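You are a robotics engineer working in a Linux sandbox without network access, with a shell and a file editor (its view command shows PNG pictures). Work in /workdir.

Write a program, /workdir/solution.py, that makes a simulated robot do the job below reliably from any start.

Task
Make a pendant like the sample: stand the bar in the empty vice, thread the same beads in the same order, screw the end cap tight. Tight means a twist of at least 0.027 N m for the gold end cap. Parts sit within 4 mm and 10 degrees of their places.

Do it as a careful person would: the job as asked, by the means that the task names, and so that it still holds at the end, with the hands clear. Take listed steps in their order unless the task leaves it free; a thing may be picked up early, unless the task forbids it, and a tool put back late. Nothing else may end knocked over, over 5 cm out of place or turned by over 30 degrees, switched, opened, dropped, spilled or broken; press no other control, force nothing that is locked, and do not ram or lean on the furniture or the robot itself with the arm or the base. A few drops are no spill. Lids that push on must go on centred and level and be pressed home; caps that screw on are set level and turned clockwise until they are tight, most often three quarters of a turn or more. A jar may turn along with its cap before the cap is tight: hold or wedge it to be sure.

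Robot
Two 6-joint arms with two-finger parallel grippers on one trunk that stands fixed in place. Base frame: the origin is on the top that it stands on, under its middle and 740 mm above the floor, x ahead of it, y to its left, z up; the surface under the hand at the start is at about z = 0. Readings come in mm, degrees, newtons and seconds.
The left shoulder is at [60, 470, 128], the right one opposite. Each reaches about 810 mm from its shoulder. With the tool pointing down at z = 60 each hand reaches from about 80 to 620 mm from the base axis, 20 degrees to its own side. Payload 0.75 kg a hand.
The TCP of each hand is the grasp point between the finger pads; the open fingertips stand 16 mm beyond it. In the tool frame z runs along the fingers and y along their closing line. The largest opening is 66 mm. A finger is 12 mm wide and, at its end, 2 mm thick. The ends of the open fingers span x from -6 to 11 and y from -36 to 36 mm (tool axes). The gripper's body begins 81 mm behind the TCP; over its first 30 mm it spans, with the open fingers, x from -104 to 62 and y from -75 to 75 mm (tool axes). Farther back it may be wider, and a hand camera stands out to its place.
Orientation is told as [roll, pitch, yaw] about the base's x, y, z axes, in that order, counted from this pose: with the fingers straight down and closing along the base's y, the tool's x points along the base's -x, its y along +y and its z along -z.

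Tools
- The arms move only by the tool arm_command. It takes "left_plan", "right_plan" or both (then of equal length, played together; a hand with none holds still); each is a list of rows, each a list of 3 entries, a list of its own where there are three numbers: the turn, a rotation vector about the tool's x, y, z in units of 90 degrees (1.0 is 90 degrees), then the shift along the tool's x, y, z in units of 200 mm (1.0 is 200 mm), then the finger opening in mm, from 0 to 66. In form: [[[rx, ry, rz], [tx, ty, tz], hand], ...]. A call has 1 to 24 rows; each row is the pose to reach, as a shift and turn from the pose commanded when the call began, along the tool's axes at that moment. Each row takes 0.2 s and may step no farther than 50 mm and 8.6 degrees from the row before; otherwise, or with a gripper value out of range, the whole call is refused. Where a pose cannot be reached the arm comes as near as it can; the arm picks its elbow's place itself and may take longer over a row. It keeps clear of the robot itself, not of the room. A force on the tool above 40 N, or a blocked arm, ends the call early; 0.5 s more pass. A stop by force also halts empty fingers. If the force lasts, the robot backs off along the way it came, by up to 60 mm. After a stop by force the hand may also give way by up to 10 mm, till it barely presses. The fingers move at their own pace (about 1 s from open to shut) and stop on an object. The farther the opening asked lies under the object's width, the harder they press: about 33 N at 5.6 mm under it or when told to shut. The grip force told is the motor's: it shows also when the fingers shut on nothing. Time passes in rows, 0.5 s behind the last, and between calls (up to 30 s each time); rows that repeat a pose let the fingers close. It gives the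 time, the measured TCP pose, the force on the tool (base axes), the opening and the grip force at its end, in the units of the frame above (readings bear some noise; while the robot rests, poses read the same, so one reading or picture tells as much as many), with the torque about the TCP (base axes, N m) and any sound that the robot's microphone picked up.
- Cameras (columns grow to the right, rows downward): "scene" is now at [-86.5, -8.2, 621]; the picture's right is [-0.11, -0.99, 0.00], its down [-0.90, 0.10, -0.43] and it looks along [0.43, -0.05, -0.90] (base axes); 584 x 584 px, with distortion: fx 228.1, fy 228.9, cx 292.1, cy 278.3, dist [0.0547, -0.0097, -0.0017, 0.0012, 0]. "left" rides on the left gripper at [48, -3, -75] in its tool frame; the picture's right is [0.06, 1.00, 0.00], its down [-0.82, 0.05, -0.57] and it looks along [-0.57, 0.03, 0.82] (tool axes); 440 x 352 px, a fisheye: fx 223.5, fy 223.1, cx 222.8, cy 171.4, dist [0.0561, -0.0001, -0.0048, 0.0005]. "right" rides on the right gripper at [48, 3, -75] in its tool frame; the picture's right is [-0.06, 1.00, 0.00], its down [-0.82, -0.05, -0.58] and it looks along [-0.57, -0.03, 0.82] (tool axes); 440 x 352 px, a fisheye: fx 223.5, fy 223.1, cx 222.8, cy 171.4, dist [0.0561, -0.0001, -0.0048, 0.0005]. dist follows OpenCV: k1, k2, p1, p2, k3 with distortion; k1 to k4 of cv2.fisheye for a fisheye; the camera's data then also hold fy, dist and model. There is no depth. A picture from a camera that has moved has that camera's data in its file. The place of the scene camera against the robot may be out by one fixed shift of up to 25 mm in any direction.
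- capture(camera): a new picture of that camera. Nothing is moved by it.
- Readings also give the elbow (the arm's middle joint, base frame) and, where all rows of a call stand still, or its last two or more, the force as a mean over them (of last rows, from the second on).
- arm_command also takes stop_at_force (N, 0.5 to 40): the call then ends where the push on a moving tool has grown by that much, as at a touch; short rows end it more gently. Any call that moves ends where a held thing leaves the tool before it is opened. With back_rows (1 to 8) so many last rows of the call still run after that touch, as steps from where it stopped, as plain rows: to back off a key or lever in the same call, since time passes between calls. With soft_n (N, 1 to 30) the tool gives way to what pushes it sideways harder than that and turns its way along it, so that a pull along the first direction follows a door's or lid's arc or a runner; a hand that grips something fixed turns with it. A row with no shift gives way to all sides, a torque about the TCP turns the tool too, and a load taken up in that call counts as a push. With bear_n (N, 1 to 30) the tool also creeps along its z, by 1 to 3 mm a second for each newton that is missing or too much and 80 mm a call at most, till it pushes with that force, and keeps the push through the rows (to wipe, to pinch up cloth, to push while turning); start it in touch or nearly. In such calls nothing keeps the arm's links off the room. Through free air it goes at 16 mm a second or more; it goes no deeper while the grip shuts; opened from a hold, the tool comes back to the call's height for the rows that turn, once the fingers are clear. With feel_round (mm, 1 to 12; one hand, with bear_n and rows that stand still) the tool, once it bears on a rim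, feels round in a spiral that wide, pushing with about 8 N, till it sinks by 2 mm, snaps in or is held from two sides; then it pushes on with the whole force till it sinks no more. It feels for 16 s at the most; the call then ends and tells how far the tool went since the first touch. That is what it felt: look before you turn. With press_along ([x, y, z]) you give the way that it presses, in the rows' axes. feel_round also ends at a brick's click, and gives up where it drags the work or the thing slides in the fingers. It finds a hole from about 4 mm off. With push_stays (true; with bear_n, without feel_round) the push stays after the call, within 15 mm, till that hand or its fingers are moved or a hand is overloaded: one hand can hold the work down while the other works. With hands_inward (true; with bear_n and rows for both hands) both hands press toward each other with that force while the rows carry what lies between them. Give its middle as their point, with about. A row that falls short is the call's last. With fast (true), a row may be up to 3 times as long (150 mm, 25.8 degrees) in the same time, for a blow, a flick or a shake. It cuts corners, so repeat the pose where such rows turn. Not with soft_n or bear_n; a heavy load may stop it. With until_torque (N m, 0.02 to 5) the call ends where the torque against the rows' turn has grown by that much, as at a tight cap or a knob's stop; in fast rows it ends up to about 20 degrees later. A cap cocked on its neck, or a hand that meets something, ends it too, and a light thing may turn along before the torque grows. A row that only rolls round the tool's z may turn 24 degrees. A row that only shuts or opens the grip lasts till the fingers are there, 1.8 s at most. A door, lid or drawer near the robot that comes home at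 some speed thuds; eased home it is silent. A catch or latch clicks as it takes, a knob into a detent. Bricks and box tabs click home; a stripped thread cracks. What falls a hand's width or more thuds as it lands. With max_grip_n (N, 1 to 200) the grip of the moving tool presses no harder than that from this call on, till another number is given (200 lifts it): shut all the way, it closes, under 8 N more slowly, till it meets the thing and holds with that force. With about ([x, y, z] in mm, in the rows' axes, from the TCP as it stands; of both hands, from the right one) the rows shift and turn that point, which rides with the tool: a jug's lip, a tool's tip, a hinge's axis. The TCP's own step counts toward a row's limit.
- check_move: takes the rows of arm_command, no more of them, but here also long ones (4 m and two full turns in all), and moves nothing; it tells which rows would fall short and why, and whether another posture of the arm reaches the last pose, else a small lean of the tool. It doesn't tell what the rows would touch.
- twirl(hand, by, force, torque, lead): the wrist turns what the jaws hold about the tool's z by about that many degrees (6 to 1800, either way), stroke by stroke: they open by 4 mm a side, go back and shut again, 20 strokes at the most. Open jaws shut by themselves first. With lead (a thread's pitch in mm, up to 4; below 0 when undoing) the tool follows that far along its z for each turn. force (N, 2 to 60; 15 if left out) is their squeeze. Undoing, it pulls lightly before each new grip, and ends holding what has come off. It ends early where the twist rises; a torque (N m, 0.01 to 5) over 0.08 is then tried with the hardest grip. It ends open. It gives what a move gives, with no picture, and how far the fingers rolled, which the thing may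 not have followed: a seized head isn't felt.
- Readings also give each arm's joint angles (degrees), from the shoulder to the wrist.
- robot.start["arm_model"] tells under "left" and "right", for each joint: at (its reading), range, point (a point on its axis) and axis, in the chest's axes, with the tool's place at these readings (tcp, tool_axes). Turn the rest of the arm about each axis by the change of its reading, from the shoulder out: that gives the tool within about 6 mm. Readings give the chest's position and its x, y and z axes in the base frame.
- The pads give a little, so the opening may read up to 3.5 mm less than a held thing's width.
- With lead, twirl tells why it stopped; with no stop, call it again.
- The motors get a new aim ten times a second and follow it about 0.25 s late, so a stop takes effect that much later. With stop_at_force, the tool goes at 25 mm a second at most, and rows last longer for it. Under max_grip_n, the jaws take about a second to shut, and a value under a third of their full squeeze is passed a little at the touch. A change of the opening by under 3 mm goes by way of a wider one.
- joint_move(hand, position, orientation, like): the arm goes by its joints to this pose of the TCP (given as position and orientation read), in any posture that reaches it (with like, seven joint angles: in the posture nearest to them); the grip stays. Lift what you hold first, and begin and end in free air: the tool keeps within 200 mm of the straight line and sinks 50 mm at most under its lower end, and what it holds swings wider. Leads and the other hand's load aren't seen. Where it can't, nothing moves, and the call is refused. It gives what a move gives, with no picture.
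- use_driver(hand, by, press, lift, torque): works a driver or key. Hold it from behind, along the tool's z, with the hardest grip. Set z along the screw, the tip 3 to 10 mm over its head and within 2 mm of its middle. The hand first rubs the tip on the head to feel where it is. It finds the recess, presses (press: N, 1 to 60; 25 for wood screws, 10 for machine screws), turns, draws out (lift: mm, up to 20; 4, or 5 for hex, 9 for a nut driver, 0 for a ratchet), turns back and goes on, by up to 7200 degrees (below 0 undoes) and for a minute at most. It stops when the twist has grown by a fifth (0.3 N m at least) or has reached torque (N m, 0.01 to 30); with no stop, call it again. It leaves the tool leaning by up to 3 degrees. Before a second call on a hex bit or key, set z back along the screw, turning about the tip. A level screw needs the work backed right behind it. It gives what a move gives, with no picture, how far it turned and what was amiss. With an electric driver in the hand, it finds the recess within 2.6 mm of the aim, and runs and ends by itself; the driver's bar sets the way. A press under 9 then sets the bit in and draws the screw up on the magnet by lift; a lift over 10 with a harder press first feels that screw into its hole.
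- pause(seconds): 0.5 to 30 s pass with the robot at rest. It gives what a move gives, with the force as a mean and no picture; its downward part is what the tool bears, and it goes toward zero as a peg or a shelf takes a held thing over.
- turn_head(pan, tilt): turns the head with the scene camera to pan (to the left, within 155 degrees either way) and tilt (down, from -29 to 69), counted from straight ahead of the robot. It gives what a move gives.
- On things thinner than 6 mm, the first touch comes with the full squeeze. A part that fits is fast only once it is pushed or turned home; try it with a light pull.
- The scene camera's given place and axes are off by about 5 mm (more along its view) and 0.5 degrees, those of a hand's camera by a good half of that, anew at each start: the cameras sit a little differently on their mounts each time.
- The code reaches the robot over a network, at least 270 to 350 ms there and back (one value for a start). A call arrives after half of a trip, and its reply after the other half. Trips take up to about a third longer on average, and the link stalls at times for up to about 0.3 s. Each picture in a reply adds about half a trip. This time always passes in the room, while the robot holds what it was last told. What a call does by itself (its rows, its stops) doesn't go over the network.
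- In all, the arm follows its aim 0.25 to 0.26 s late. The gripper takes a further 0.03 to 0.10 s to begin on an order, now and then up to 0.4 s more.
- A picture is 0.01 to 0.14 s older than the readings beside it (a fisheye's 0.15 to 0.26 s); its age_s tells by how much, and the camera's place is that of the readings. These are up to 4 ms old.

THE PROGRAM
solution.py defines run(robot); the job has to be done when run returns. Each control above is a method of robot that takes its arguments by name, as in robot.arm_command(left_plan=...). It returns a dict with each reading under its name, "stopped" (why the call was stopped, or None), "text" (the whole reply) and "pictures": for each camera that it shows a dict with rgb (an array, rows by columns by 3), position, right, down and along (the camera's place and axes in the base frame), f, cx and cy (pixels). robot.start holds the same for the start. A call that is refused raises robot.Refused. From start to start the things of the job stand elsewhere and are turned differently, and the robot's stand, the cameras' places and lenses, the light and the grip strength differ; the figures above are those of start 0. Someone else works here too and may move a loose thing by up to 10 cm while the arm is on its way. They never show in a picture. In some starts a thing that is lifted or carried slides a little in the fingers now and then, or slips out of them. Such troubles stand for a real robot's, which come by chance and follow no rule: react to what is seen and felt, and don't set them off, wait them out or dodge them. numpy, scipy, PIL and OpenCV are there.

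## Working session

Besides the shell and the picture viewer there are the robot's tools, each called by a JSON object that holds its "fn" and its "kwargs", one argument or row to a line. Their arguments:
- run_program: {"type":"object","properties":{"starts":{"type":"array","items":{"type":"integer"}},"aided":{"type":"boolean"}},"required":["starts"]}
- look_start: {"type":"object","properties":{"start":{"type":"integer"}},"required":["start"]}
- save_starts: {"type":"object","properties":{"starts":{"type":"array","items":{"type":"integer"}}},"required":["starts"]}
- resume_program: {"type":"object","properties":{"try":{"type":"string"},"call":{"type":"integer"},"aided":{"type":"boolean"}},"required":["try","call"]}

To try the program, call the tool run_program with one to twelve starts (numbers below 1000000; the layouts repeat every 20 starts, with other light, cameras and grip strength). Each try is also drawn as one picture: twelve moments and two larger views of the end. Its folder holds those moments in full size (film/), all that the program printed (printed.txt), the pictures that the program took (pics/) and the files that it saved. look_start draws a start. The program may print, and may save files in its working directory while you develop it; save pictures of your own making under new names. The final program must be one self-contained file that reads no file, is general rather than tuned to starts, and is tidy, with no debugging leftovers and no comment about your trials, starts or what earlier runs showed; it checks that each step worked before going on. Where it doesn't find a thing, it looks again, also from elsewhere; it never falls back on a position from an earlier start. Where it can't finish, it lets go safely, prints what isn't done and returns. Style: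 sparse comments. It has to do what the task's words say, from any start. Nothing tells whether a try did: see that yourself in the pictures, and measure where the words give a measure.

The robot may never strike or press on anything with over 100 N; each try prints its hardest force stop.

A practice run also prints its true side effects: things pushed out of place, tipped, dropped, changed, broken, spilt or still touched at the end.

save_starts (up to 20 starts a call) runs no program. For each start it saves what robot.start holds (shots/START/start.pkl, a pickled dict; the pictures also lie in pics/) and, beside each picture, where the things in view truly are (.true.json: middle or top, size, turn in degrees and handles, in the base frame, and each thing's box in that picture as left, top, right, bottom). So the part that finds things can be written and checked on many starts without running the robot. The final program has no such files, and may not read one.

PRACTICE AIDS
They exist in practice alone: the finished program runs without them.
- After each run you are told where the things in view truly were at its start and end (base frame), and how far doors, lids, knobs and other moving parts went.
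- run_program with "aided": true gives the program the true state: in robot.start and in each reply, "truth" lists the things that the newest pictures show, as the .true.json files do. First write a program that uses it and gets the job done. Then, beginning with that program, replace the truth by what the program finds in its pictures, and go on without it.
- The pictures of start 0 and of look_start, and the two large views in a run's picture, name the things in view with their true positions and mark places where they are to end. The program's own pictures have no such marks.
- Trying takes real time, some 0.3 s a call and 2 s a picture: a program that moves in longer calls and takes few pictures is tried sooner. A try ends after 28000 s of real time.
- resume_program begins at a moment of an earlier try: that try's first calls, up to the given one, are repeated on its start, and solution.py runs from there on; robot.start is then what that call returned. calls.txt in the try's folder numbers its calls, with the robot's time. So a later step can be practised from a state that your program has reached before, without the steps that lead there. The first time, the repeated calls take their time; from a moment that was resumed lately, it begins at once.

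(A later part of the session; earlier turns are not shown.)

{"fn": "run_program", "kwargs": {
  "starts": [1,6]
}}

```text
start 1: the program ran to its end; ended at 352 s after 231 calls; force stops 0; side effects: none; picture: runs/004_start1/film.png
truly, at the start (base frame, mm): bead vice middle [183.0, -182.0, 12.0], turned -89.0 degrees; pendant bar middle [269.0, 133.0, 57.0], turned 180.0 degrees; silver spacer bead middle [159.0, 44.0, 16.0], turned 0.0 degrees; teal drum bead middle [350.0, 42.0, 6.0], turned -32.0 degrees; purple drum bead middle [154.0, 1.0, 18.0], turned 143.0 degrees; orange drum bead middle [324.0, -22.0, 6.0], turned -175.0 degrees; blue drum bead middle [440.0, -97.0, 6.0], turned -151.0 degrees; silver spacer bead middle [89.0, -53.0, 4.0], turned 83.0 degrees; gold end cap middle [302.0, -98.0, 18.0], turned 74.0 degrees; pink drum bead middle [229.0, -100.0, 18.0], turned 90.0 degrees; green drum bead middle [181.0, -56.0, 18.0], turned 90.0 degrees; sample pendant middle [190.0, 195.0, 64.0], turned 90.0 degrees
truly, at the end (base frame, mm): bead vice middle [183.0, -182.0, 12.0], turned -89.0 degrees; pendant bar middle [269.0, 133.0, 57.0], turned 180.0 degrees; silver spacer bead middle [159.0, 44.0, 16.0], turned 0.0 degrees; teal drum bead middle [350.0, 42.0, 6.0], turned -32.0 degrees; purple drum bead middle [154.0, 1.0, 18.0], turned 143.0 degrees; orange drum bead middle [324.0, -22.0, 6.0], turned -175.0 degrees; blue drum bead middle [440.0, -97.0, 6.0], turned -151.0 degrees; silver spacer bead middle [89.0, -53.0, 4.0], turned 83.0 degrees; gold end cap middle [302.0, -98.0, 18.0], turned 74.0 degrees; green drum bead middle [181.0, -56.0, 18.0], turned 90.0 degrees; pink drum bead middle [229.0,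 -100.0, 18.0], turned 90.0 degrees; beading board middle [229.0, 60.0, 13.0], turned 90.0 degrees; sample pendant middle [190.0, 195.0, 64.0], turned 90.0 degrees
 190.2 -286.5  197.6] [-1.5, -8.4, 18.2] F [3.5 3.9 2.3] w 65.9 None t 310.6 []
right cmd [189.7 -30.4 214.4] [  6.8 -12.5  25.3] read [122.  -75.1 202.5] [16.8, -18.4, 13.2] F [ 0.2 -7.  -3. ] w 65.9 None t 313.0 []
right cmd [ 275.9 -146.4  154.1] [-9.2 13.4  6.3] read [ 194.4 -180.4  126.6] [3.6, 9.9, -0.8] F [-0.2  1.   2.5] w 65.9 None t 315.0 []
right cmd [375.6  -4.  189.1] [-1.   9.7 58.1] read [305.  -66.8 185.4] [4.6, -0.8, 48.8] F [-7.2 -9.  -3.1] w 65.9 None t 317.2 []
right cmd [371.1 -27.3 219.1] [12.4  9.7  7.9] read [299.4 -93.3 208.4] [23.5, 7.1, 0.5] F [6.6 7.9 2.3] w 65.9 None t 319.4 []
right cmd [ 344.5 -268.8  192.6] [-3.1 -8.9 83.8] read [ 236.8 -318.8  138.6] [-2.6, -21.1, 74.0] F [3.  3.4 1.9] w 65.9 None t 322.3 []
right cmd [ 148.4 -298.2  182.3] [14.7 -7.1 73.1] read [  40.7 -311.8  117. ] [17.0, -19.5, 63.1] F [0.  2.1 2.2] w 65.9 None t 324.5 []
right cmd [171.9 -88.9 245.8] [ 6.5 14.4 47.5] read [  89.2 -132.4  220.1] [13.4, 4.5, 39.7] F [-1.6 -6.9 -3.7] w 65.9 None t 326.9 []
right cmd [415.    1.3 227.8] [11.7  3.9 25.6] read [344.9 -81.2 225.1] [21.7, -1.9, 16.4] F [-7.1 -6.8 -3.8] w 65.9 None t 329.5 []
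right cmd [ 278.5 -218.5  227.8] [-9.9  2.3 43.6] read [ 177.7 -264.9  180.7] [-1.4, -7.1, 33.5] F [2.9 4.4 2.1] w 65.9 None t 332.1 []
right cmd [321.6 -26.2 161. ] [ 3.7 -2.6 51.4] read [252.2 -80.4 153.9] [10.3, -12.1, 41.1] F [-5.1 -6.8 -0.9] w 65.9 None t 334.4 []
right cmd [328.2 -89.2 223.3] [ 0.6 -1.1 18.7] read [ 249.5 -146.4  200.7] [11.9, -5.7, 9.0] F [3.6 6.2 2.3] w 65.9 None t 336.2 []
right cmd [188.7 -49.7 219.6] [-9.1 14.2 57.1] read [118.5 -92.6 204.1] [-3.7, 3.5, 47.8] F [-1.6 -9.2 -4. ] w 65.9 None t 338.4 []
right cmd [279.4   2.8 198.7] [-0.7 -7.3  5.6] read [212.2 -48.7 199. ] [11.2, -9.3, -4.9] F [-0.2 -1.4  1.8] w 65.9 None t 340.8 []
right cmd [333.5   3.9 217.8] [-3.9  2.3 46.3] read [264.9 -62.2 215.2] [3.4, -7.0, 36.3] F [-4.7 -9.7 -4.4] w 65.9 None t 342.9 []
right cmd [ 401.  -160.4  166.5] [11.3 11.8 -5.2] read [ 308.5 -219.3  131.8] [23.3, 12.1, -11.9] F [ 5.8  4.6 -0.2] w 65.9 None t 345.3 []
right cmd [179.5 -70.9 228.9] [ 3.2 -9.3  1.8] read [ 104.3 -110.4  209.2] [15.2, -10.5, -9.7] F [-0.2 -7.5 -3.8] w 65.9 None t 348.0 []
right cmd [271.8  -6.4 171.7] [-12.7   1.5   9.2] read [206.7 -53.1 167.5] [-1.3, -1.6, -0.4] F [-4.  -8.7 -2.7] w 65.9 None t 349.8 []
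right cmd [140.2 -21.6 232.1] [-3.  -6.2 17.7] read [ 72.4 -53.4 219.1] [7.3, -10.9, 6.6] F [-0.2 10.1  3.4] w 65.9 None t 351.7 []

start 6: the program ran to its end; ended at 355 s after 231 calls; force stops 0; side effects: none; picture: runs/004_start6/film.png
truly, at the start (base frame, mm): bead vice middle [102.0, -219.0, 12.0], turned 165.0 degrees; pendant bar middle [269.0, 33.0, 57.0], turned 180.0 degrees; silver spacer bead middle [274.0, -150.0, 16.0], turned 77.0 degrees; teal drum bead middle [426.0, -69.0, 6.0], turned -13.0 degrees; purple drum bead middle [291.0, -45.0, 18.0], turned 88.0 degrees; orange drum bead middle [107.0, -157.0, 6.0], turned 147.0 degrees; blue drum bead middle [221.0, 187.0, 6.0], turned 18.0 degrees; silver spacer bead middle [85.0, -108.0, 4.0], turned -85.0 degrees; gold end cap middle [307.0, -97.0, 18.0], turned 73.0 degrees; pink drum bead middle [229.0, -200.0, 18.0], turned 90.0 degrees; green drum bead middle [181.0, -156.0, 18.0], turned 90.0 degrees; beading board middle [229.0, -40.0, 13.0], turned 90.0 degrees
truly, at the end (base frame, mm): bead vice middle [102.0, -219.0, 12.0], turned 165.0 degrees; pendant bar middle [269.0, 33.0, 57.0], turned 180.0 degrees; teal drum bead middle [426.0, -69.0, 6.0], turned -13.0 degrees; purple drum bead middle [291.0, -45.0, 18.0], turned 88.0 degrees; orange drum bead middle [107.0, -157.0, 6.0], turned 147.0 degrees; blue drum bead middle [221.0, 187.0, 6.0], turned 18.0 degrees; silver spacer bead middle [85.0, -108.0, 4.0], turned -85.0 degrees; gold end cap middle [307.0, -97.0, 18.0], turned 73.0 degrees; green drum bead middle [181.0, -156.0, 18.0], turned 90.0 degrees; sample pendant middle [190.0, 95.0, 64.0], turned 90.0 degrees; beading board middle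 [229.0, -40.0, 13.0], turned 90.0 degrees; pink drum bead middle [229.0, -200.0, 18.0], turned 90.0 degrees
5] read [ 192.8 -282.5  199.2] [-1.4, -8.5, 18.1] F [3.9 4.  2.6] w 66.0 None t 313.5 []
right cmd [189.7 -30.4 214.4] [  6.8 -12.5  25.3] read [120.6 -71.6 203.8] [17.0, -18.4, 12.7] F [ 0.3 -7.1 -2.4] w 66.0 None t 316.0 []
right cmd [ 275.9 -146.4  154.1] [-9.2 13.4  6.3] read [ 191.2 -178.3  128.5] [3.9, 9.9, -1.0] F [0.7 2.1 2.8] w 66.0 None t 318.0 []
right cmd [375.6  -4.  189.1] [-1.   9.7 58.1] read [307.  -68.2 191.1] [4.5, -0.9, 48.4] F [-6.6 -8.2 -2.8] w 66.0 None t 320.2 []
right cmd [371.1 -27.3 219.1] [12.4  9.7  7.9] read [300.  -91.8 209.9] [23.6, 6.9, 0.7] F [6.5 8.1 2.8] w 66.0 None t 322.5 []
right cmd [ 344.5 -268.8  192.6] [-3.1 -8.9 83.8] read [ 236.8 -315.7  137.8] [-2.5, -21.4, 73.8] F [2.8 3.6 2.5] w 66.0 None t 325.3 []
right cmd [ 148.4 -298.2  182.3] [14.7 -7.1 73.1] read [  38.3 -309.7  118.1] [17.1, -19.8, 62.8] F [-1.8  1.7  3.7] w 66.0 None t 327.7 []
right cmd [171.9 -88.9 245.8] [ 6.5 14.4 47.5] read [  90.4 -129.1  222.2] [13.7, 4.3, 39.6] F [-2.3 -6.8 -4.1] w 66.0 None t 330.1 []
right cmd [415.    1.3 227.8] [11.7  3.9 25.6] read [345.8 -76.9 228.6] [22.0, -1.8, 16.3] F [-7.5 -8.4 -5.3] w 66.0 None t 332.8 []
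right cmd [ 278.5 -218.5  227.8] [-9.9  2.3 43.6] read [ 178.6 -262.6  182.7] [-1.4, -7.1, 33.4] F [3.5 3.8 2.5] w 66.0 None t 335.4 []
right cmd [321.6 -26.2 161. ] [ 3.7 -2.6 51.4] read [251.5 -74.3 156.5] [10.3, -12.2, 41.0] F [-4.2 -5.3 -0.2] w 66.0 None t 337.8 []
right cmd [328.2 -89.2 223.3] [ 0.6 -1.1 18.7] read [ 247.8 -145.6  202. ] [11.5, -5.7, 9.0] F [3.5 6.5 1.3] w 66.0 None t 339.6 []
right cmd [188.7 -49.7 219.6] [-9.1 14.2 57.1] read [117.2 -89.2 205.1] [-3.9, 3.3, 47.7] F [-1.4 -8.8 -3.2] w 66.0 None t 341.6 []
right cmd [279.4   2.8 198.7] [-0.7 -7.3  5.6] read [214.  -44.3 203.8] [11.8, -9.5, -5.3] F [0.  0.2 2.6] w 66.0 None t 344.1 []
right cmd [333.5   3.9 217.8] [-3.9  2.3 46.3] read [266.  -58.7 217.9] [3.5, -6.9, 36.0] F [-5.3 -8.3 -4.8] w 66.0 None t 346.1 []
right cmd [ 401.  -160.4  166.5] [11.3 11.8 -5.2] read [ 310.3 -216.   134.2] [23.6, 12.1, -12.3] F [6.9 4.7 0.7] w 66.0 None t 348.6 []
right cmd [179.5 -70.9 228.9] [ 3.2 -9.3  1.8] read [ 104.2 -109.5  209.8] [15.3, -10.5, -9.9] F [ 0.3 -7.7 -3.5] w 66.0 None t 351.2 []
right cmd [271.8  -6.4 171.7] [-12.7   1.5   9.2] read [206.9 -50.6 171.4] [-1.2, -1.8, -0.9] F [-3.1 -8.8 -1.9] w 66.0 None t 353.1 []
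right cmd [140.2 -21.6 232.1] [-3.  -6.2 17.7] read [ 72.8 -51.1 216.7] [7.3, -10.7, 6.7] F [0.7 7.9 0.7] w 66.0 None t 355.0 []
```

```bash
cd /workdir; ls runs; ls runs/*start1 runs/*start6; head -c 9000 runs/004*/printed.txt
```

```text
002_start1
003_start0
004_start1
004_start6
runs/002_start1:
pics

runs/004_start1:
calls.txt
film
film.png
log.pkl
pics
printed.txt
solution.py

runs/004_start6:
calls.txt
film
film.png
log.pkl
pics
printed.txt
solution.py
==> runs/004_start1/printed.txt <==
{'stopped': None, 'text': 'every row is in reach', 'every row is in reach': '', 'pictures': {}}
{'stopped': None, 'text': 'right hand would fall short: row 1 (row 1: joint 5 at its end (1 is at the shoulder); short by 596.0 mm and 0.0 degrees; no clear posture reaches the last pose from here)', 'right hand would fall short': 'row 1 (row 1: joint 5 at its end (1 is at the shoulder); short by 596.0 mm and 0.0 degrees; no clear posture reaches the last pose from here)', 'pictures': {}}
right cmd [ 299.5 -292.5  296.9] [-0.6  0.8  0.1] read [ 299.9 -292.5  296.9] [-0.7, 0.7, 0.1] F [1.7 0.7 0.7] w 65.9 None t 1.6 []
right cmd [230. -40. 170.] [-0.  0. -0.] read [229.4 -43.6 168.8] [-0.7, 0.0, 0.3] F [-3.1 -9.6 -2.9] w 65.9 None t 4.4 []
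right cmd [231. -40. 170.] [-0.  0. -0.] read [229.9 -42.6 169.2] [-0.6, -0.1, 0.2] F [ -3.2 -10.3  -4.2] w 65.9 None t 5.5 []
right cmd [232. -40. 170.] [-0.  0. -0.] read [230.1 -42.2 169.5] [-0.5, -0.2, 0.2] F [-4.7 -9.5 -3.8] w 65.9 None t 6.5 []
right cmd [233. -40. 170.] [-0.  0. -0.] read [230.4 -41.7 168.5] [-0.6, -0.1, 0.2] F [ -4.7 -10.1  -2.2] w 65.9 None t 7.5 []
right cmd [234. -40. 170.] [-0.  0. -0.] read [231.8 -41.7 168.8] [-0.5, -0.2, 0.2] F [ -5.  -10.3  -3.8] w 65.9 None t 8.6 []
right cmd [235. -40. 170.] [-0.  0. -0.] read [231.9 -41.6 168.9] [-0.5, -0.2, 0.2] F [-5.3 -9.9 -4.4] w 65.9 None t 9.6 []
right cmd [236. -40. 170.] [-0.  0. -0.] read [233.1 -41.9 168.3] [-0.6, -0.2, 0.2] F [ -4.6 -10.   -2.8] w 65.9 None t 10.6 []
right cmd [237. -40. 170.] [-0.  0. -0.] read [234.5 -41.2 168. ] [-0.6, -0.2, 0.2] F [-5.4 -9.6 -2.8] w 65.9 None t 11.6 []
right cmd [238. -40. 170.] [-0.  0. -0.] read [235.9 -41.6 168.1] [-0.6, -0.2, 0.2] F [-4.5 -9.2 -1.2] w 65.9 None t 12.6 []
right cmd [239. -40. 170.] [-0.  0. -0.] read [237.  -40.9 168.1] [-0.5, -0.2, 0.3] F [ -4.3 -10.8  -3.8] w 65.9 None t 13.7 []
right cmd [240. -40. 170.] [-0.  0. -0.] read [237.8 -40.9 167.8] [-0.6, -0.2, 0.3] F [-4.5 -9.8 -1.6] w 65.9 None t 14.7 []
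right cmd [241. -40. 170.] [-0.  0. -0.] read [238.1 -40.9 167.8] [-0.6, -0.2, 0.3] F [-4.6 -8.6 -3.3] w 65.9 None t 15.7 []
right cmd [242. -40. 170.] [-0.  0. -0.] read [239.2 -41.1 167.4] [-0.6, -0.2, 0.3] F [-4.3 -8.4 -1.7] w 65.9 None t 16.7 []
right cmd [241. -40. 170.] [-0.  0. -0.] read [239.3 -41.1 167.5] [-0.6, -0.2, 0.3] F [-2.7 -6.6 -1.6] w 65.9 None t 17.7 []
right cmd [240. -40. 170.] [-0.  0. -0.] read [239.4 -41.  167.5] [-0.5, -0.2, 0.3] F [-1.2 -4.8 -1.6] w 65.9 None t 18.8 []
right cmd [239. -40. 170.] [-0.  0. -0.] read [239.4 -40.9 167.6] [-0.5, -0.2, 0.3] F [-0.6 -2.6  0.7] w 65.9 None t 19.8 []
right cmd [238. -40. 170.] [-0.  0. -0.] read [239.4 -40.9 167.6] [-0.5, -0.2, 0.3] F [-1.8 -5.8 -1.2] w 65.9 None t 20.8 []
right cmd [237. -40. 170.] [-0.  0. -0.] read [239.4 -40.7 167.6] [-0.5, -0.2, 0.2] F [1.1 1.9 1.2] w 65.9 None t 21.8 []
right cmd [236. -40. 170.] [-0.  0. -0.] read [238.4 -40.5 167.7] [-0.5, -0.2, 0.1] F [-0.3 -2.1 -0.1] w 65.9 None t 22.8 []
right cmd [235. -40. 170.] [-0.  0. -0.] read [238.  -40.1 167.6] [-0.5, -0.2, 0.1] F [ 0.4 -1.8  0.3] w 65.9 None t 23.8 []
right cmd [234. -40. 170.] [-0.  0. -0.] read [236.7 -39.5 167.6] [-0.4, -0.2, 0.1] F [3.4 5.9 2.5] w 65.9 None t 24.9 []
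right cmd [233. -40. 170.] [-0.  0. -0.] read [236.6 -39.5 167.5] [-0.5, -0.2, 0.1] F [2.9 5.6 2.8] w 65.9 None t 25.9 []
right cmd [232. -40. 170.] [-0.  0. -0.] read [235.4 -39.1 167.5] [-0.5, -0.2, 0.1] F [0.7 1.5 1.1] w 65.9 None t 26.9 []
right cmd [231. -40. 170.] [-0.  0. -0.] read [234.5 -39.2 167. ] [-0.6, -0.2, 0.1] F [3.5 6.6 2.6] w 65.9 None t 27.9 []
right cmd [230. -40. 170.] [-0.  0. -0.] read [232.5 -39.5 164.4] [-0.8, -0.1, 0.1] F [3.7 8.2 1.9] w 65.9 None t 29.1 []
right cmd [229. -40. 170.] [-0.  0. -0.] read [231.7 -39.6 163.7] [-0.9, -0.1, 0.1] F [ 4.5 10.1  1.7] w 65.9 None t 30.1 []
right cmd [228. -40. 170.] [-0.  0. -0.] read [231.6 -39.6 163.7] [-0.9, -0.1, 0.1] F [4.4 9.6 2.6] w 65.9 None t 31.1 []
right cmd [227. -40. 170.] [-0.  0. -0.] read [230.6 -39.6 163.4] [-0.9, -0.1, 0.1] F [ 4.9 10.3  0.7] w 65.9 None t 32.1 []
right cmd [226. -40. 170.] [-0.  0. -0.] read [228.7 -39.2 162. ] [-1.0, 0.0, 0.1] F [ 5.4 11.4  1.9] w 65.9 None t 33.2 []
right cmd [225. -40. 170.] [-0.  0. -0.] read [228.6 -39.5 162.1] [-1.0, 0.0, 0.1] F [ 5.7 10.7  1.9] w 65.9 None t 34.2 []
right cmd [224. -40. 170.] [-0.  0. -0.] read [227.7 -39.2 162.2] [-1.0, 0.0, 0.1] F [ 5.4 10.4  2.7] w 65.9 None t 35.3 []
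right cmd [223. -40. 170.] [-0.  0. -0.] read [227.5 -39.2 162.2] [-1.0, 0.0, 0.1] F [ 5.1 11.1  2. ] w 65.9 None t 36.3 []
right cmd [222. -40. 170.] [-0.  0. -0.] read [226.5 -39.1 162.2] [-1.0, 0.0, 0.2] F [4.1 9.6 1.1] w 65.9 None t 37.4 []
right cmd [221. -40. 170.] [-0.  0. -0.] read [225.7 -39.3 162.5] [-1.1, 0.0, 0.1] F [ 5.3 11.4  1.9] w 65.9 None t 38.4 []
right cmd [220. -40. 170.] [-0.  0. -0.] read [223.6 -39.3 161.4] [-1.1, 0.0, 0.2] F [ 5.1 11.4  1.8] w 65.9 None t 39.4 []
right cmd [219. -40. 170.] [-0.  0. -0.] read [222.5 -40.1 161.4] [-1.1, 0.0, 0.1] F [ 5.5 11.7  2.5] w 65.9 None t 40.6 []
right cmd [218. -40. 170.] [-0.  0. -0.] read [221.  -39.6 161.4] [-1.1, 0.0, 0.1] F [5.2 9.6 0.2] w 65.9 None t 41.6 []
right cmd [219. -40. 170.] [-0.  0. -0.] read [220.8 -39.9 161.6] [-1.2, 0.0, 0.1] F [ 2.   5.4 -1. ] w 65.9 None t 42.6 []
right cmd [220. -40. 170.] [-0.  0. -0.] read [220.8 -40.2 161.9] [-1.2, 0.0, 0.1] F [ 0.7  3.7 -2.2] w 65.9 None t 43.6 []
right cmd [221. -40. 170.] [-0.  0. -0.] read [220.8 -40.2 162.1] [-1.2, 0.0, 0.1] F [ 0.7  4.9 -1.1] w 65.9 None t 44.7 []
right cmd [222. -40. 170.] [-0.  0. -0.] read [220.9 -40.3 162.3] [-1.2, 0.0, 0.2] F [-1.3 -3.2 -2.7] w 65.9 None t 45.7 []
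right cmd [223. -40. 170.] [-0.  0. -0.] read [220.7 -40.1 162.5] [-1.2, 0.0, 0.2] F [-2.  -3.3 -4. ] w 65.9 None t 46.8 []
right cmd [224. -40. 170.] [-0.  0. -0.] read [221.2 -40.1 163.4] [-1.2, 0.0, 0.3] F [-2.8 -4.9 -4.2] w 65.9 None t 47.8 []
right cmd [225. -40. 170.] [-0.  0. -0.] read [223.1 -40.2 164.4] [-1.0, 0.0, 0.3] F [-3.2 -6.4 -4.2] w 65.9 None t 48.9 []
right cmd [226. -40. 170.] [-0.  0. -0.] read [223.4 -40.1 164.6] [-1.0, -0.1, 0.3] F [-2.8 -6.9 -4.3] w 65.9 None t 49.9 []
right cmd [227. -40. 170.] [-0.  0. -0.] read [224.  -40.5 164.8] [-1.0, -0.1, 0.3] F [-1.8 -3.  -2.7] w 65.9 None t 51.0 []
right cmd [228. -40. 170.] [-0.  0. -0.] read [225.6 -41.1 165.4] [-0.9, -0.1, 0.3] F [-3.6 -7.6 -4.1] w 65.9 None t 52.0 []
right cmd [229. -40. 170.] [-0.  0. -0.] read [227.4 -40.7 166.2] [-0.8, -0.1, 0.3] F [-3.1 -8.1 -3.7] w 65.9 None t 53.1 []
right cmd [230. -40. 170.] [-0.  0. -0.] read [227.9 -40.7 166.4] [-0.8, -0.1, 0.3] F [-2.9 -5.5 -1.4] w 65.9 None t 54.1 []
right cmd [230. -39. 170.] [-0.  0. -0.] read [227.8 -40.6 166.7] [-0.7, -0.2, 0.2] F [-4.2 -9.  -3.5] w 65.9 None t 55.1 []
right cmd [230. -38. 170.] [-0.  0. -0.] read [227.9 -40.3 167.3] [-0.6, -0.2, 0.2] F [ -3.5 -10.4  -2.6] w 65.9 None t 56.1 []
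right cmd [230. -37. 170.] [-0.  0. -0.] read [228.5 -39.3 167.6] [-0.5, -0.2, 0.2] F [ -5.  -10.2  -3.1] w 65.9 None t 57.1 []
right cmd [230. -36. 170.] [-0.  0. -0.] read [229.1 -38.2 167.7] [-0.6, -0.2, 0.2] F [ -4.3 -11.7  -3.5] w 65.9 None t 58.2 []
right cmd [230. -35. 170.] [-0.  0. -0.] read [229.2 -37.1 167.2] [-0.6, -0.2, 0.2] F [ -3.6 -10.2  -3.4] w 65.9 None t 59.2 []
right cmd [230. -34. 170.] [-0.  0. -0.] read [229.4 -36.7 166.7] [-0.6, -0.2, 0.2] F [ -3.6 -11.3  -3.6] w 65.9 None t 60.2 []
right cmd [230. -33. 170.] [-0.  0. -0.] read [230.1 -35.1 167. ] [-0.5, -0.2, 0.2] F [ -4.  -11.8  -3.1] w 65.9 None t 61.2 []
right cmd [230. -32. 170.] [-0.  0. -0.] read [230.2 -34.8 167.2] [-0.6, -0.2, 0.2] F [ -3.1 -11.   -3.7] w 65.9 None t 62.2 []
right cmd [230. -31. 170.] [-0.  0. -0.] read [230.7 -33.3 167.4] [-0.6, -0.2, 0.2] F [ -5.2 -10.5  -4.2] w 65.9 None t 63.3 []
right cmd [230. -30. 170.] [-0.  0. -0.] read [231.1 -32.1 167.2] [-0.6, -0.2, 0.2] F [ -3.1 -11.3  -2.9] w 65.9 None t 64.3 []
right cmd [230. -29. 170.] [-0.  0. -0.] read [231.6 -30.9 167.2] [-0.5, -0.2, 0.2] F [ -3.2 -11.1  -3.8] w 65.9 None t 65.3 []
right cmd [230. -28. 170.] [-0.  0. -0.] read [231.8 -30.6 168.2] [-0.5, -0.2, 0.1] F [ -4.4 -11.   -4.2] w 65.9 None t 66.3 []
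right cmd [230. -29. 170.] [-0.  0. -0.] read [231.8 -30.5 168.3] [-0.5, -0.2, 0.1] F [-1.3 -5.3 -1.3] w 65.9 None t 67.4 []
right cmd [230. -30. 170.] [-0.  0. -0.] read [231.8 -30.4 168.3] [-0.5, -0.2, 0.1] F [-0.8 -1.5 -0.7] w 65.9 None t 68.4 []
right cmd [230. -31. 170.] [-0.  0. -0.] read [231.7 -30.  168. ] [-0.3, -0.3, 0.1] F [2.8 5.1 3.7] w 65.9 None t 69.4 []
right cmd [230. -32. 170.] [-0.  0. -0.] read [231.3 -31.2 165.4] [-0.7, -0.2, 0.1] F [2.8 7.2 3.4] w 65.9 None t 70.4 []
right cmd [230. -33. 170.] [-0.  0. -0.] read [230.7 -32.5 162.7] [-1.0, -0.1, 0.1] F [ 4.3 10.3  1.7] w 65.9 None t 71.4 []
right cmd [230. -34. 170.] [-0.  0. -0.] read [230.7 -32.6 162.6] [-1.0, -0.1, 0.1] F [2.7 6.2 0.8] w 65.9 None t 72.4 []
right cmd [230. 
==> runs/004_start6/printed.txt <==
{'stopped': None, 'text': 'every row is in reach', 'every row is in reach': '', 'pictures': {}}
{'stopped': None, 'text': 'right hand would fall short: row 1 (row 1: joint 5 at its end (1 is at the shoulder); short by 625.0 mm and 0.0 degrees; no clear posture reaches the last pose from here)', 'right hand would fall short': 'row 1 (row 1: joint 5 at its end (1 is at the shoulder); short by 625.0 mm and 0.0 degrees; no clear posture reaches the last pose from here)', 'pictures': {}}
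right cmd [ 317.5 -272.4  299.3] [-0.6  0.9  0.2] read [ 317.6 -272.4  299.4] [-0.6, 0.9, 0.2] F [-1.6 -1.1 -0.8] w 66.0 None t 1.6 []
right cmd [230. -40. 170.] [-0.  0.  0.] read [228.5 -41.8 168.2] [-0.9, 0.0, 0.0] F [-3.6 -9.8 -3.5] w 66.0 None t 4.7 []
right cmd [231. -40. 170.] [-0.  0.  0.] read [228.8 -41.3 168.4] [-0.8, 0.0, 0.0] F [-4.2 -6.9 -1.9] w 66.0 None t 5.7 []
right cmd [232. -40. 170.] [-0.  0.  0.] read [228.9 -40.8 168.6] [-0.7, -0.1, 0.0] F [ -4.  -11.2  -3.3] w 66.0 None t 6.8 []
right cmd [233. -40. 170.] [-0.  0.  0.] read [229.5 -40.6 168.6] [-0.6, -0.1, 0.1] F [-2.7 -5.2 -0.7] w 66.0 None t 7.8 []
right cmd [234. -40. 170.] [-0.  0.  0.] read [229.9 -40.3 168. ] [-0.7, -0.1, 0.1] F [ -5.1 -10.7  -3.1] w 66.0 None t 8.9 []
right cmd [235. -40. 170.] [-0.  0.  0.] read [231.9 -41.  168. ] [-0.7, -0.1, 0.1] F [ -5.3 -10.   -2.7] w 66.0 None t 9.9 []
right cmd [236. -40. 170.] [-0.  0.  0.] read [232.4 -40.5 168.6] [-0.6, -0.1, 0.1] F [ -5.2 -10.5  -4.1] w 66.0 None t 10.9 []
right cmd [237. -40. 170.] [-0.  0.  0.] read [234.5 -39.8 168.6] [-0.6, -0.1, 0.1] F [-3.1 -6.2 -1.7] w 66.0 None t 12.1 []
right cmd [238. -40. 170.] [-0.  0.  0.] read [235.5 -40.3 168.4] [-0.6, -0.1, 0.1] F [-3.9 -8.7 -2.8] w 66.0 None t 13.1 []
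right cmd [239. -40. 170.] [-0.  0.  0.] read [236.2 -40.6 168.6] [-0.6, -0.1, 0.0] F [-4.2 -5.6 -1.6] w 66.0 None t 14.2 []
right cmd [240. -40. 170.] [-0.  0.  0.] read [237.4 -40.8 168.7] [-0.6, -0.1, 0.0] F [-4.  -6.2 -0.9] w 66.0 None t 15.2 []
right cmd [241. -40. 170.] [-0.  0.  0.] read [237.9 -40.6 167.8] [-0.7, -0.1, 0.1] F [ -5.3 -10.4  -3. ] w 66.0 None t 16.2 []
right cmd [242. -40. 170.] [-0.  0.  0.] read [239.  -40.9 167.8] [-0.7, -0.1, 0.1] F [-4.  -7.6 -2.1] w 66.0 None t 17.3 []
right cmd [241. -40. 170.] [-0.  0.  0.] read [239.2 -41.  167.9] [-0.6, -0.1, 0.1] F [-3.6 -7.5 -2.4] w 66.0 None t 18.3 []
right cmd [240. -40. 170.] [-0.  0.  0.] read [239.3 -40.9 167.9] [-0.6, -0.1, 0.0] F [-2.1 -3.9 -0.9] w 66.0 None t 19.4 []
right cmd [239. -40. 170.] [-0.  0.  0.] read [239.3 -40.9 167.9] [-0.6, -0.1, 0.1] F [-0.6 -2.2  0. ] w 66.0 None t 20.4 []
right cmd [238. -40. 170.] [-0.  0.  0.] read [239.3 -40.9 167.9] [-0.6, -0.1, 0.1] F [1.1 0.3 1.7] w 66.0 None t 21.4 []
right cmd [237. -40. 170.] [-0.  0.  0.] read [239.4 -40.7 167.8] [-0.6, -0.1, 0.1] F [1.8 2.6 2.6] w 66.0 None t 22.5 []
right cmd [236. -40. 170.] [-0.  0.  0.] read [239.  -40.5 167.7] [-0.6, -0.1, 0.1] F [3.1 5.  2.6] w 66.0 None t 23.5 []
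right cmd [235. -40. 170.] [-0.  0.  0.] read [238.8 -40.5 167.6] [-0.6, -0.1, 0.1] F [1.7 4.1 3.3] w 66.0 None t 24.5 []
right cmd [234. -40. 170.] [-0.  0.  0.] read [237.4 -40.2 166.9] [-0.6, -0.1, 0.1] F [3.9 6.4 3. ] w 66.0 None t 25.6 []
right cmd [233. -40. 170.] [-0.  0.  0.] read [237.2 -40.3 166.8] [-0.6, -0.1, 0.1] F [3.1 5.8 2.2] w 66.0 None t 26.6 []
right cmd [232. -40. 170.] [-0.  0.  0.] read [235.9 -39.7 166. ] [-0.6, -0.1, 0.1] F [3.  6.4 3. ] w 66.0 None t 27.7 []
right cmd [231. -40. 170.] [-0.  0.  0.] read [234.5 -39.7 165.2] [-0.7, -0.1, 0.1] F [3.5 6.6 1.8] w 66.0 None t 28.7 []
right cmd [230. -40. 170.] [-0.  0.  0.] read [234.4 -39.8 165.2] [-0.7, -0.1, 0.1] F [3.3 5.7 2.1] w 66.0 None t 29.7 []
right cmd [229. -40. 170.] [-0.  0.  0.] read [233.3 -39.9 164.1] [-0.9, 0.0, 0.1] F [4.2 8.9 2.8] w 66.0 None t 30.8 []
right cmd [228. -40. 170.] [-0.  0.  0.] read [232.  -39.7 164.2] [-0.9, 0.0, 0.2] F [2.4 5.2 0.5] w 66.0 None t 31.8 []
right cmd [227. -40. 170.] [-0.  0.  0.] read [231.9 -39.7 164.2] [-0.9, 0.0, 0.1] F [4.6 8.6 1.7] w 66.0 None t 32.8 []
right cmd [226. -40. 170.] [-0.  0.  0.] read [230.3 -39.3 163.8] [-1.0, 0.0, 0.1] F [4.  7.2 1.2] w 66.0 None t 33.9 []
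right cmd [225. -40. 170.] [-0.  0.  0.] read [228.8 -39.6 162.5] [-1.1, 0.0, 0.1] F [ 4.9 10.6  2.8] w 66.0 None t 35.0 []
right cmd [224. -40. 170.] [-0.  0.  0.] read [227.1 -39.8 161.6] [-1.2, 0.1, 0.1] F [ 5.5 12.2  1.7] w 66.0 None t 36.0 []
right cmd [223. -40. 170.] [-0.  0.  0.] read [226.9 -39.9 161.4] [-1.3, 0.1, 0.1] F [ 5.3 11.5  0.8] w 66.0 None t 37.1 []
right cmd [222. -40. 170.] [-0.  0.  0.] read [225.4 -39.4 161.5] [-1.3, 0.1, 0.1] F [3.6 9.  2.3] w 66.0 None t 38.1 []
right cmd [221. -40. 170.] [-0.  0.  0.] read [224.4 -39.4 161.1] [-1.3, 0.1, 0.1] F [ 5.6 11.7  2.5] w 66.0 None t 39.2 []
right cmd [220. -40. 170.] [-0.  0.  0.] read [223.1 -39.2 161.1] [-1.3, 0.1, 0.1] F [ 4.7 10.8  1.7] w 66.0 None t 40.2 []
right cmd [219. -40. 170.] [-0.  0.  0.] read [223.  -39.4 160.8] [-1.3, 0.1, 0.1] F [ 5.4 10.7 -0.2] w 66.0 None t 41.3 []
right cmd [218. -40. 170.] [-0.  0.  0.] read [222.  -39.6 160.8] [-1.3, 0.1, 0.1] F [ 6.  12.8  1.9] w 66.0 None t 42.4 []
right cmd [219. -40. 170.] [-0.  0.  0.] read [221.9 -39.6 160.9] [-1.3, 0.1, 0.1] F [4.5 7.6 0.2] w 66.0 None t 43.4 []
right cmd [220. -40. 170.] [-0.  0.  0.] read [221.9 -39.7 161. ] [-1.3, 0.1, 0.1] F [ 3.5  5.5 -1.8] w 66.0 None t 44.5 []
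right cmd [221. -40. 170.] [-0.  0.  0.] read [221.8 -39.9 161.2] [-1.3, 0.1, 0.1] F [ 1.3  3.4 -1.5] w 66.0 None t 45.5 []
right cmd [222. -40. 170.] [-0.  0.  0.] read [221.5 -39.9 161.4] [-1.3, 0.1, 0.1] F [1.4 4.  0.2] w 66.0 None t 46.6 []
right cmd [223. -40. 170.] [-0.  0.  0.] read [221.5 -39.9 161.5] [-1.3, 0.1, 0.1] F [-0.9  0.7 -0.9] w 66.0 None t 47.7 []
right cmd [224. -40. 170.] [-0.  0.  0.] read [221.7 -40.3 162. ] [-1.4, 0.1, 0.1] F [-2.2 -2.6 -4.1] w 66.0 None t 48.8 []
right cmd [225. -40. 170.] [-0.  0.  0.] read [222.8 -40.8 162.2] [-1.4, 0.1, 0.0] F [-2.2 -2.6 -3.4] w 66.0 None t 49.8 []
right cmd [226. -40. 170.] [-0.  0.  0.] read [224.2 -40.4 163.2] [-1.2, 0.1, 0.0] F [-2.  -3.3 -2.5] w 66.0 None t 50.8 []
right cmd [227. -40. 170.] [-0.  0.  0.] read [224.7 -40.4 163.7] [-1.2, 0.0, 0.1] F [-2.6 -6.6 -3.8] w 66.0 None t 51.9 []
right cmd [228. -40. 170.] [-0.  0.  0.] read [225.5 -40.1 164.4] [-1.0, 0.0, 0.1] F [-4.1 -7.4 -4.1] w 66.0 None t 52.9 []
right cmd [229. -40. 170.] [-0.  0.  0.] read [226.3 -39.5 165.5] [-0.9, -0.1, 0.1] F [-3.8 -7.1 -4. ] w 66.0 None t 53.9 []
right cmd [230. -40. 170.] [-0.  0.  0.] read [227.6 -40.  166. ] [-0.9, -0.1, 0.1] F [-3.9 -7.9 -2.7] w 66.0 None t 54.9 []
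right cmd [230. -39. 170.] [-0.  0.  0.] read [227.7 -39.9 166.2] [-0.9, -0.1, 0.1] F [-3.8 -7.2 -2.4] w 66.0 None t 56.0 []
right cmd [230. -38. 170.] [-0.  0.  0.] read [228.1 -38.9 167.7] [-0.6, -0.2, 0.1] F [-4.1 -9.9 -3.4] w 66.0 None t 57.0 []
right cmd [230. -37. 170.] [-0.  0.  0.] read [228.8 -37.7 167.6] [-0.7, -0.2, 0.1] F [ -4.4 -11.1  -3. ] w 66.0 None t 58.0 []
right cmd [230. -36. 170.] [-0.  0.  0.] read [229.4 -36.4 168.1] [-0.7, -0.2, 0.1] F [-4.6 -9.6 -2.6] w 66.0 None t 59.0 []
right cmd [230. -35. 170.] [-0.  0.  0.] read [229.5 -36.1 168.3] [-0.6, -0.2, 0.1] F [ -4.1 -10.1  -3.1] w 66.0 None t 60.1 []
right cmd [230. -34. 170.] [-0.  0.  0.] read [229.6 -35.9 168.5] [-0.6, -0.2, 0.1] F [ -4.1 -10.1  -3.9] w 66.0 None t 61.1 []
right cmd [230. -33. 170.] [-0.  0.  0.] read [230.  -34.6 167.8] [-0.6, -0.2, 0.1] F [ -3.7 -11.4  -3.7] w 66.0 None t 62.1 []
right cmd [230. -32. 170.] [-0.  0.  0.] read [230.  -34.4 168.2] [-0.6, -0.2, 0.1] F [ -3.7 -10.2  -3.8] w 66.0 None t 63.2 []
right cmd [230. -31. 170.] [-0.  0.  0.] read [230.4 -33.3 168.4] [-0.6, -0.2, 0.1] F [ -4.3 -11.1  -3.7] w 66.0 None t 64.3 []
right cmd [230. -30. 170.] [-0.  0.  0.] read [230.9 -32.4 167.6] [-0.6, -0.2, 0.1] F [ -4.3 -11.4  -3. ] w 66.0 None t 65.4 []
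right cmd [230. -29. 170.] [-0.  0.  0.] read [230.9 -31.7 167.7] [-0.6, -0.2, 0.1] F [ -4.  -11.5  -3.5] w 66.0 None t 66.4 []
right cmd [230. -28. 170.] [-0.  0.  0.] read [231.3 -30.7 168.4] [-0.6, -0.2, 0.1] F [ -3.6 -12.   -2.9] w 66.0 None t 67.5 []
right cmd [230. -29. 170.] [-0.  0.  0.] read [231.3 -30.4 168.3] [-0.6, -0.2, 0.1] F [-2.4 -8.6 -2.6] w 66.0 None t 68.5 []
right cmd [230. -30. 170.] [-0.  0.  0.] read [231.4 -30.3 168.4] [-0.6, -0.2, 0.1] F [-0.2 -4.6 -0.6] w 66.0 None t 69.5 []
right cmd [230. -31. 170.] [-0.  0.  0.] read [231.4 -30.2 167.9] [-0.6, -0.2, 0.1] F [2.1 5.9 3.2] w 66.0 None t 70.6 []
right cmd [230. -32. 170.] [-0.  0.  0.] read [231.2 -30.1 167.1] [-0.6, -0.2, 0.1] F [2.5 6.3 2.7] w 66.0 None t 71.6 []
right cmd [230. -33. 170.] [-0.  0.  0.] read [230.9 -31.4 164.9] [-0.9, -0.1, 0.1] F [2.5 8.5 2.1] w 66.0 None t 72.7 []
right cmd [230. -34. 170.] [-0.  0.  0.] read [230.8 -31.8 164.4] [-1.0, -0.1, 0.1] F [ 3.1 10.2  2.8] w 66.0 None t 73.7 []
right cmd [230. -35. 170.] [-0.  0.  0.] read [
```

```bash
cd /workdir; cat > dev/kin.py <<'EOF'
import numpy as np
from scipy.spatial.transform import Rotation as Rot
R0 = np.diag([-1., 1., -1.])
def rpy2R(o): return Rot.from_euler('xyz', o, degrees=True).as_matrix() @ R0
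def R2rpy(R): return Rot.from_matrix(R @ R0).as_euler('xyz', degrees=True)
IDX=[0,1,3,4,5,6]
def rodr(a,t):
    K=np.array([[0,-a[2],a[1]],[a[2],0,-a[0]],[-a[1],a[0],0]]); return np.eye(3)+np.sin(t)*K+(1-np.cos(t))*K@K
class Kin:
    def __init__(s,m,chest=(0,0,128.)):
        s.q0=np.array(m['at'])[IDX]; s.pt=np.array(m['point'])[IDX]+chest; s.ax=np.array(m['axis'])[IDX]; s.ax/=np.linalg.norm(s.ax,axis=1)[:,None]
        s.p=np.array(m['tcp'])+chest; u,_,v=np.linalg.svd(np.array(m['tool_axes']).T); s.R=u@v
    def fk(s,q,jac=False):
        R=np.eye(3); t=np.zeros(3); A=[];P=[]
        for a,p,d in zip(s.ax,s.pt,np.radians(q-s.q0)):
            A.append(R@a); P.append(R@p+t)
            Q=rodr(a,d); t=t+R@(p-Q@p); R=R@Q
        p=R@s.p+t; Rt=R@s.R
        if not jac: return p,Rt
        A=np.array(A);P=np.array(P)
        return p,Rt,np.vstack([np.cross(A,p-P).T*np.pi/180,A.T]),P,A
    def ik(s,p,R,q):
        q=np.array(q,float)
        for i in range(30):
            p1,R1,J,_,_=s.fk(q,True)
            e=np.r_[p-p1,Rot.from_matrix(R@R1.T).as_rotvec(degrees=True)]
            d=np.linalg.solve(J,e); q+=d*min(1,20/np.abs(d).max()) if np.abs(d).max()>0 else 0
            if np.abs(d).max()<1e-5: break
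        return q
EOF
cat > tmp/a.py <<'EOF'
import sys; sys.path.insert(0,'dev')
from kin import *
import pickle
np.set_printoptions(precision=2,suppress=True,linewidth=200)
log,m=pickle.load(open('runs/004_start1/log.pkl','rb'))
K=Kin(m['right'])
p,R,J,P,A=K.fk(np.zeros(6),True); print(p,R,P,A,sep='\n')
for i,(tag,cp,cR,rep) in enumerate(log):
    if tag=='rnd':
        q=np.array(rep['right_joint angles'])[IDX]; p,R=K.fk(q)
        if i<len(log)-62: print(i,cp,np.array(rep['right_position'])-cp,p-rep['right_position'],q,rep['stopped'], [k for k in rep if k not in log[1][3]])
EOF
python3 tmp/a.py
```

```text
[ 119.63 -470.    927.8 ]
[[ 1. -0. -0.]
 [ 0.  1.  0.]
 [ 0. -0.  1.]]
[[  60.   -470.     80.  ]
 [  60.   -470.    128.  ]
 [ 119.57 -470.    428.05]
 [ 119.59 -470.01  628.  ]
 [ 119.66 -470.03  728.06]
 [ 119.66 -469.96  832.78]]
[[ 0.  0.  1.]
 [ 0.  1.  0.]
 [ 0.  1. -0.]
 [ 0.  0.  1.]
 [-0.  1. -0.]
 [ 0.  0.  1.]]
146 [ 311.09 -202.88  154.1 ] [ 1.01  1.28 -5.2 ] [-0.28  0.02 -0.48] [ 56.    4.9 101.1 -17.5  77.6 -22. ] None []
147 [301.99 -37.38 204.36] [ 0.61 -3.82 -1.36] [-0.35  0.21  0.37] [55.1 21.6 66.3 13.6 84.9 65.2] None []
148 [ 377.22 -287.91  222.97] [ 0.98  4.01 -2.27] [ 0.37  0.   -0.34] [ 36.2   8.1  82.5 -11.1  99.3  -9.7] None []
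149 [ 209.91 -147.83  152.83] [ 3.59 -0.47  2.37] [ 0.35 -0.01  0.23] [ 70.    5.8  97.7 -10.   84.3  16.6] None []
150 [ 304.62 -161.88  249.72] [-0.62 -2.02 -1.52] [-0.24  0.36 -0.55] [ 45.2  11.6  72.5  12.8 103.8  -6.9] None []
151 [ 326.53 -159.99  163.51] [ 3.47  2.09 -2.71] [-0.18 -0.33  0.16] [46.1 10.  90.3  6.4 78.1 23.5] None []
152 [265.75  20.22 243.4 ] [ 11.35 -24.82 -15.9 ] [ 0.25 -0.05 -0.13] [ 65.4  47.4  14.9  -1.3 121.5  42.7] None ['right hand out of reach, approached as far as the arm can']
153 [ 298.29 -178.35  189.16] [  8.01 -23.25 -21.36] [ 0.13  0.02 -0.08] [ 39.8  -1.7 105.   14.8  71.8 -17.1] None []
154 [145.2   -0.25 228.71] [ 10.3  -28.25 -17.91] [-0.18  0.18  0.26] [ 73.7  25.6  58.1   9.7 105.1  78.8] None []
155 [ 220.84 -245.9   195.03] [  7.56 -24.5  -17.13] [ 0.04  0.01 -0.17] [ 50.2 -26.  125.8  -0.5  67.6  54.8] None []
156 [ 241.37 -228.54  159.08] [  4.33 -27.06 -22.68] [-0.11  0.2   0.07] [ 45.9 -15.2 124.4   5.1  64.8 -12.7] None []
157 [179.85  39.16 186.51] [ 10.45 -29.06 -19.01] [-0.22 -0.19 -0.6 ] [ 79.5  30.7  58.  -11.7  93.8  -3.5] None []
158 [252.11  43.65 199.99] [  9.19 -28.05 -17.89] [-0.33  0.03  0.31] [ 68.7  39.9  38.2  -3.2 103.7 -20.9] None []
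159 [ 404.68 -134.38  225.77] [ 13.12 -23.82 -29.67] [0.05 0.02 0.02] [ 40.9  24.6  61.6   0.4  94.9 -27.3] None []
160 [244.4  -35.59 221.11] [ 13.7  -26.91 -21.61] [ 0.16  0.2  -0.35] [57.8 11.1 83.  14.8 75.9 -9. ] None []
161 [398.23  48.45 151.47] [-56.33 -60.45  12.63] [ 0.11 -0.19  0.16] [ 55.   54.3  15.1  10.2 116.8 -17.1] None ['right hand out of reach, approached as far as the arm can']
162 [164.63  50.15 238.99] [-56.73 -39.55   0.01] [-0.3   0.08  0.06] [84.7 10.4 77.  -0.9 71.9 80.4] None []
163 [360.56  32.47 176.61] [-60.56 -64.27   6.99] [ 0.12 -0.14 -0.29] [ 59.3  19.7  72.7   5.1  75.4 -14.8] None []
```

```bash
cd /workdir; python3 -c "import matplotlib; print(matplotlib.__version__)"; python3 -c "import numba" ; python3 -c "import mujoco"; python3 -c "import sklearn"; python3 -c "import torch"; which gcc g++ cc; python3 -c "import cv2,scipy,numpy; print(cv2.__version__,scipy.__version__,numpy.__version__)"
cat > dev/plot.py <<'EOF'
import numpy as np, cv2
COL=[(200,0,0),(0,0,220),(0,150,0),(0,140,230),(180,0,180),(140,140,0),(0,0,0),(120,120,120)]
def panel(series,title='',w=640,h=300,dots=True,lines=True):
    im=np.full((h,w,3),255,np.uint8)
    S=[(np.arange(len(s)),np.asarray(s,float)) if not isinstance(s,tuple) else (np.asarray(s[0],float),np.asarray(s[1],float)) for s in series]
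    x0=min(np.nanmin(x) for x,y in S);x1=max(np.nanmax(x) for x,y in S);y0=min(np.nanmin(y) for x,y in S);y1=max(np.nanmax(y) for x,y in S)
    if y1-y0<1e-9:y1+=1
    X=lambda x:55+(x-x0)/(x1-x0+1e-12)*(w-70); Y=lambda y:h-22-(y-y0)/(y1-y0)*(h-45)
    def ticks(a,b):
        st=10**np.floor(np.log10((b-a)/4)); st*=[m for m in (1,2,5,10) if (b-a)/(st*m)<=8][0]
        return np.arange(np.ceil(a/st)*st,b+1e-9,st)
    for t in ticks(y0,y1):
        cv2.line(im,(55,int(Y(t))),(w-10,int(Y(t))),(225,225,225)); cv2.putText(im,'%g'%round(t,4),(2,int(Y(t))+4),0,.4,(0,0,0))
    for t in ticks(x0,x1):
        cv2.line(im,(int(X(t)),20),(int(X(t)),h-20),(225,225,225)); cv2.putText(im,'%g'%round(t,4),(int(X(t))-10,h-6),0,.4,(0,0,0))
    for (x,y),c in zip(S,COL*5):
        ok=np.isfinite(y); P=np.c_[X(x[ok]),Y(y[ok])].round().astype(np.int32)
        if lines: cv2.polylines(im,[P],False,c,1,cv2.LINE_AA)
        if dots:
            for p in P: cv2.circle(im,tuple(map(int,p)),2,c,-1)
    cv2.putText(im,title,(60,14),0,.5,(0,0,0))
    return im
def grid(ps,cols,out='tmp/m.png'):
    ps=list(ps)
    while len(ps)%cols: ps.append(np.full_like(ps[0],255))
    cv2.imwrite(out,np.vstack([np.hstack(ps[i:i+cols]) for i in range(0,len(ps),cols)]))
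EOF
cat > tmp/a.py <<'EOF'
import sys; sys.path.insert(0,'dev')
from kin import *
from plot import *
import pickle
np.set_printoptions(precision=2,suppress=True,linewidth=200)
log,m=pickle.load(open('runs/004_start1/log.pkl','rb'))
K=Kin(m['right'])
QC=[];QR=[];T=[];QJ=[]
for i,(tag,cp,cR,rep) in enumerate(log[1:146]):
    q=np.array(rep['right_joint angles'])[IDX]
    qr=K.ik(np.array(rep['right_position']),rpy2R(rep['right_orientation']),q); qc=K.ik(cp,cR,q)
    J=K.fk(qr,True)[2]; J=J.copy(); J[:3]*=180/np.pi/1000
    T.append(J.T@np.r_[rep['right_wrist_force'],rep['right_wrist_torque']]); QC.append(qc);QR.append(qr);QJ.append(q)
QC,QR,T,QJ=map(np.array,(QC,QR,T,QJ))
ps=[]
for j in range(6):
    ps.append(panel([QC[:,j],QR[:,j]],'q%d cmd/read'%j,w=760,h=260)); ps.append(panel([QC[:,j]-QR[:,j]],'err',w=600,h=260)); ps.append(panel([(QC[:,j]-QR[:,j],T[:,j])],'tau vs err',w=400,h=260,lines=False))
cv2.imwrite('tmp/m.png',np.vstack([np.hstack(ps[i:i+3]) for i in range(0,18,3)]))
EOF
python3 tmp/a.py
```

```text
4.12.0 1.16.1 2.3.5Traceback (most recent call last):
  File "<string>", line 1, in <module>
    import matplotlib; print(matplotlib.__version__)
    ^^^^^^^^^^^^^^^^^
ModuleNotFoundError: No module named 'matplotlib'
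Traceback (most recent call last):
  File "<string>", line 1, in <module>
    import numba
ModuleNotFoundError: No module named 'numba'
Traceback (most recent call last):
  File "<string>", line 1, in <module>
    import sklearn
ModuleNotFoundError: No module named 'sklearn'
Traceback (most recent call last):
  File "<string>", line 1, in <module>
    import torch
ModuleNotFoundError: No module named 'torch'
which: no gcc in (/usr/local/sbin:/usr/local/bin:/usr/sbin:/usr/bin:/sbin:/bin)
which: no g++ in (/usr/local/sbin:/usr/local/bin:/usr/sbin:/usr/bin:/sbin:/bin)
which: no cc in (/usr/local/sbin:/usr/local/bin:/usr/sbin:/usr/bin:/sbin:/bin)
```

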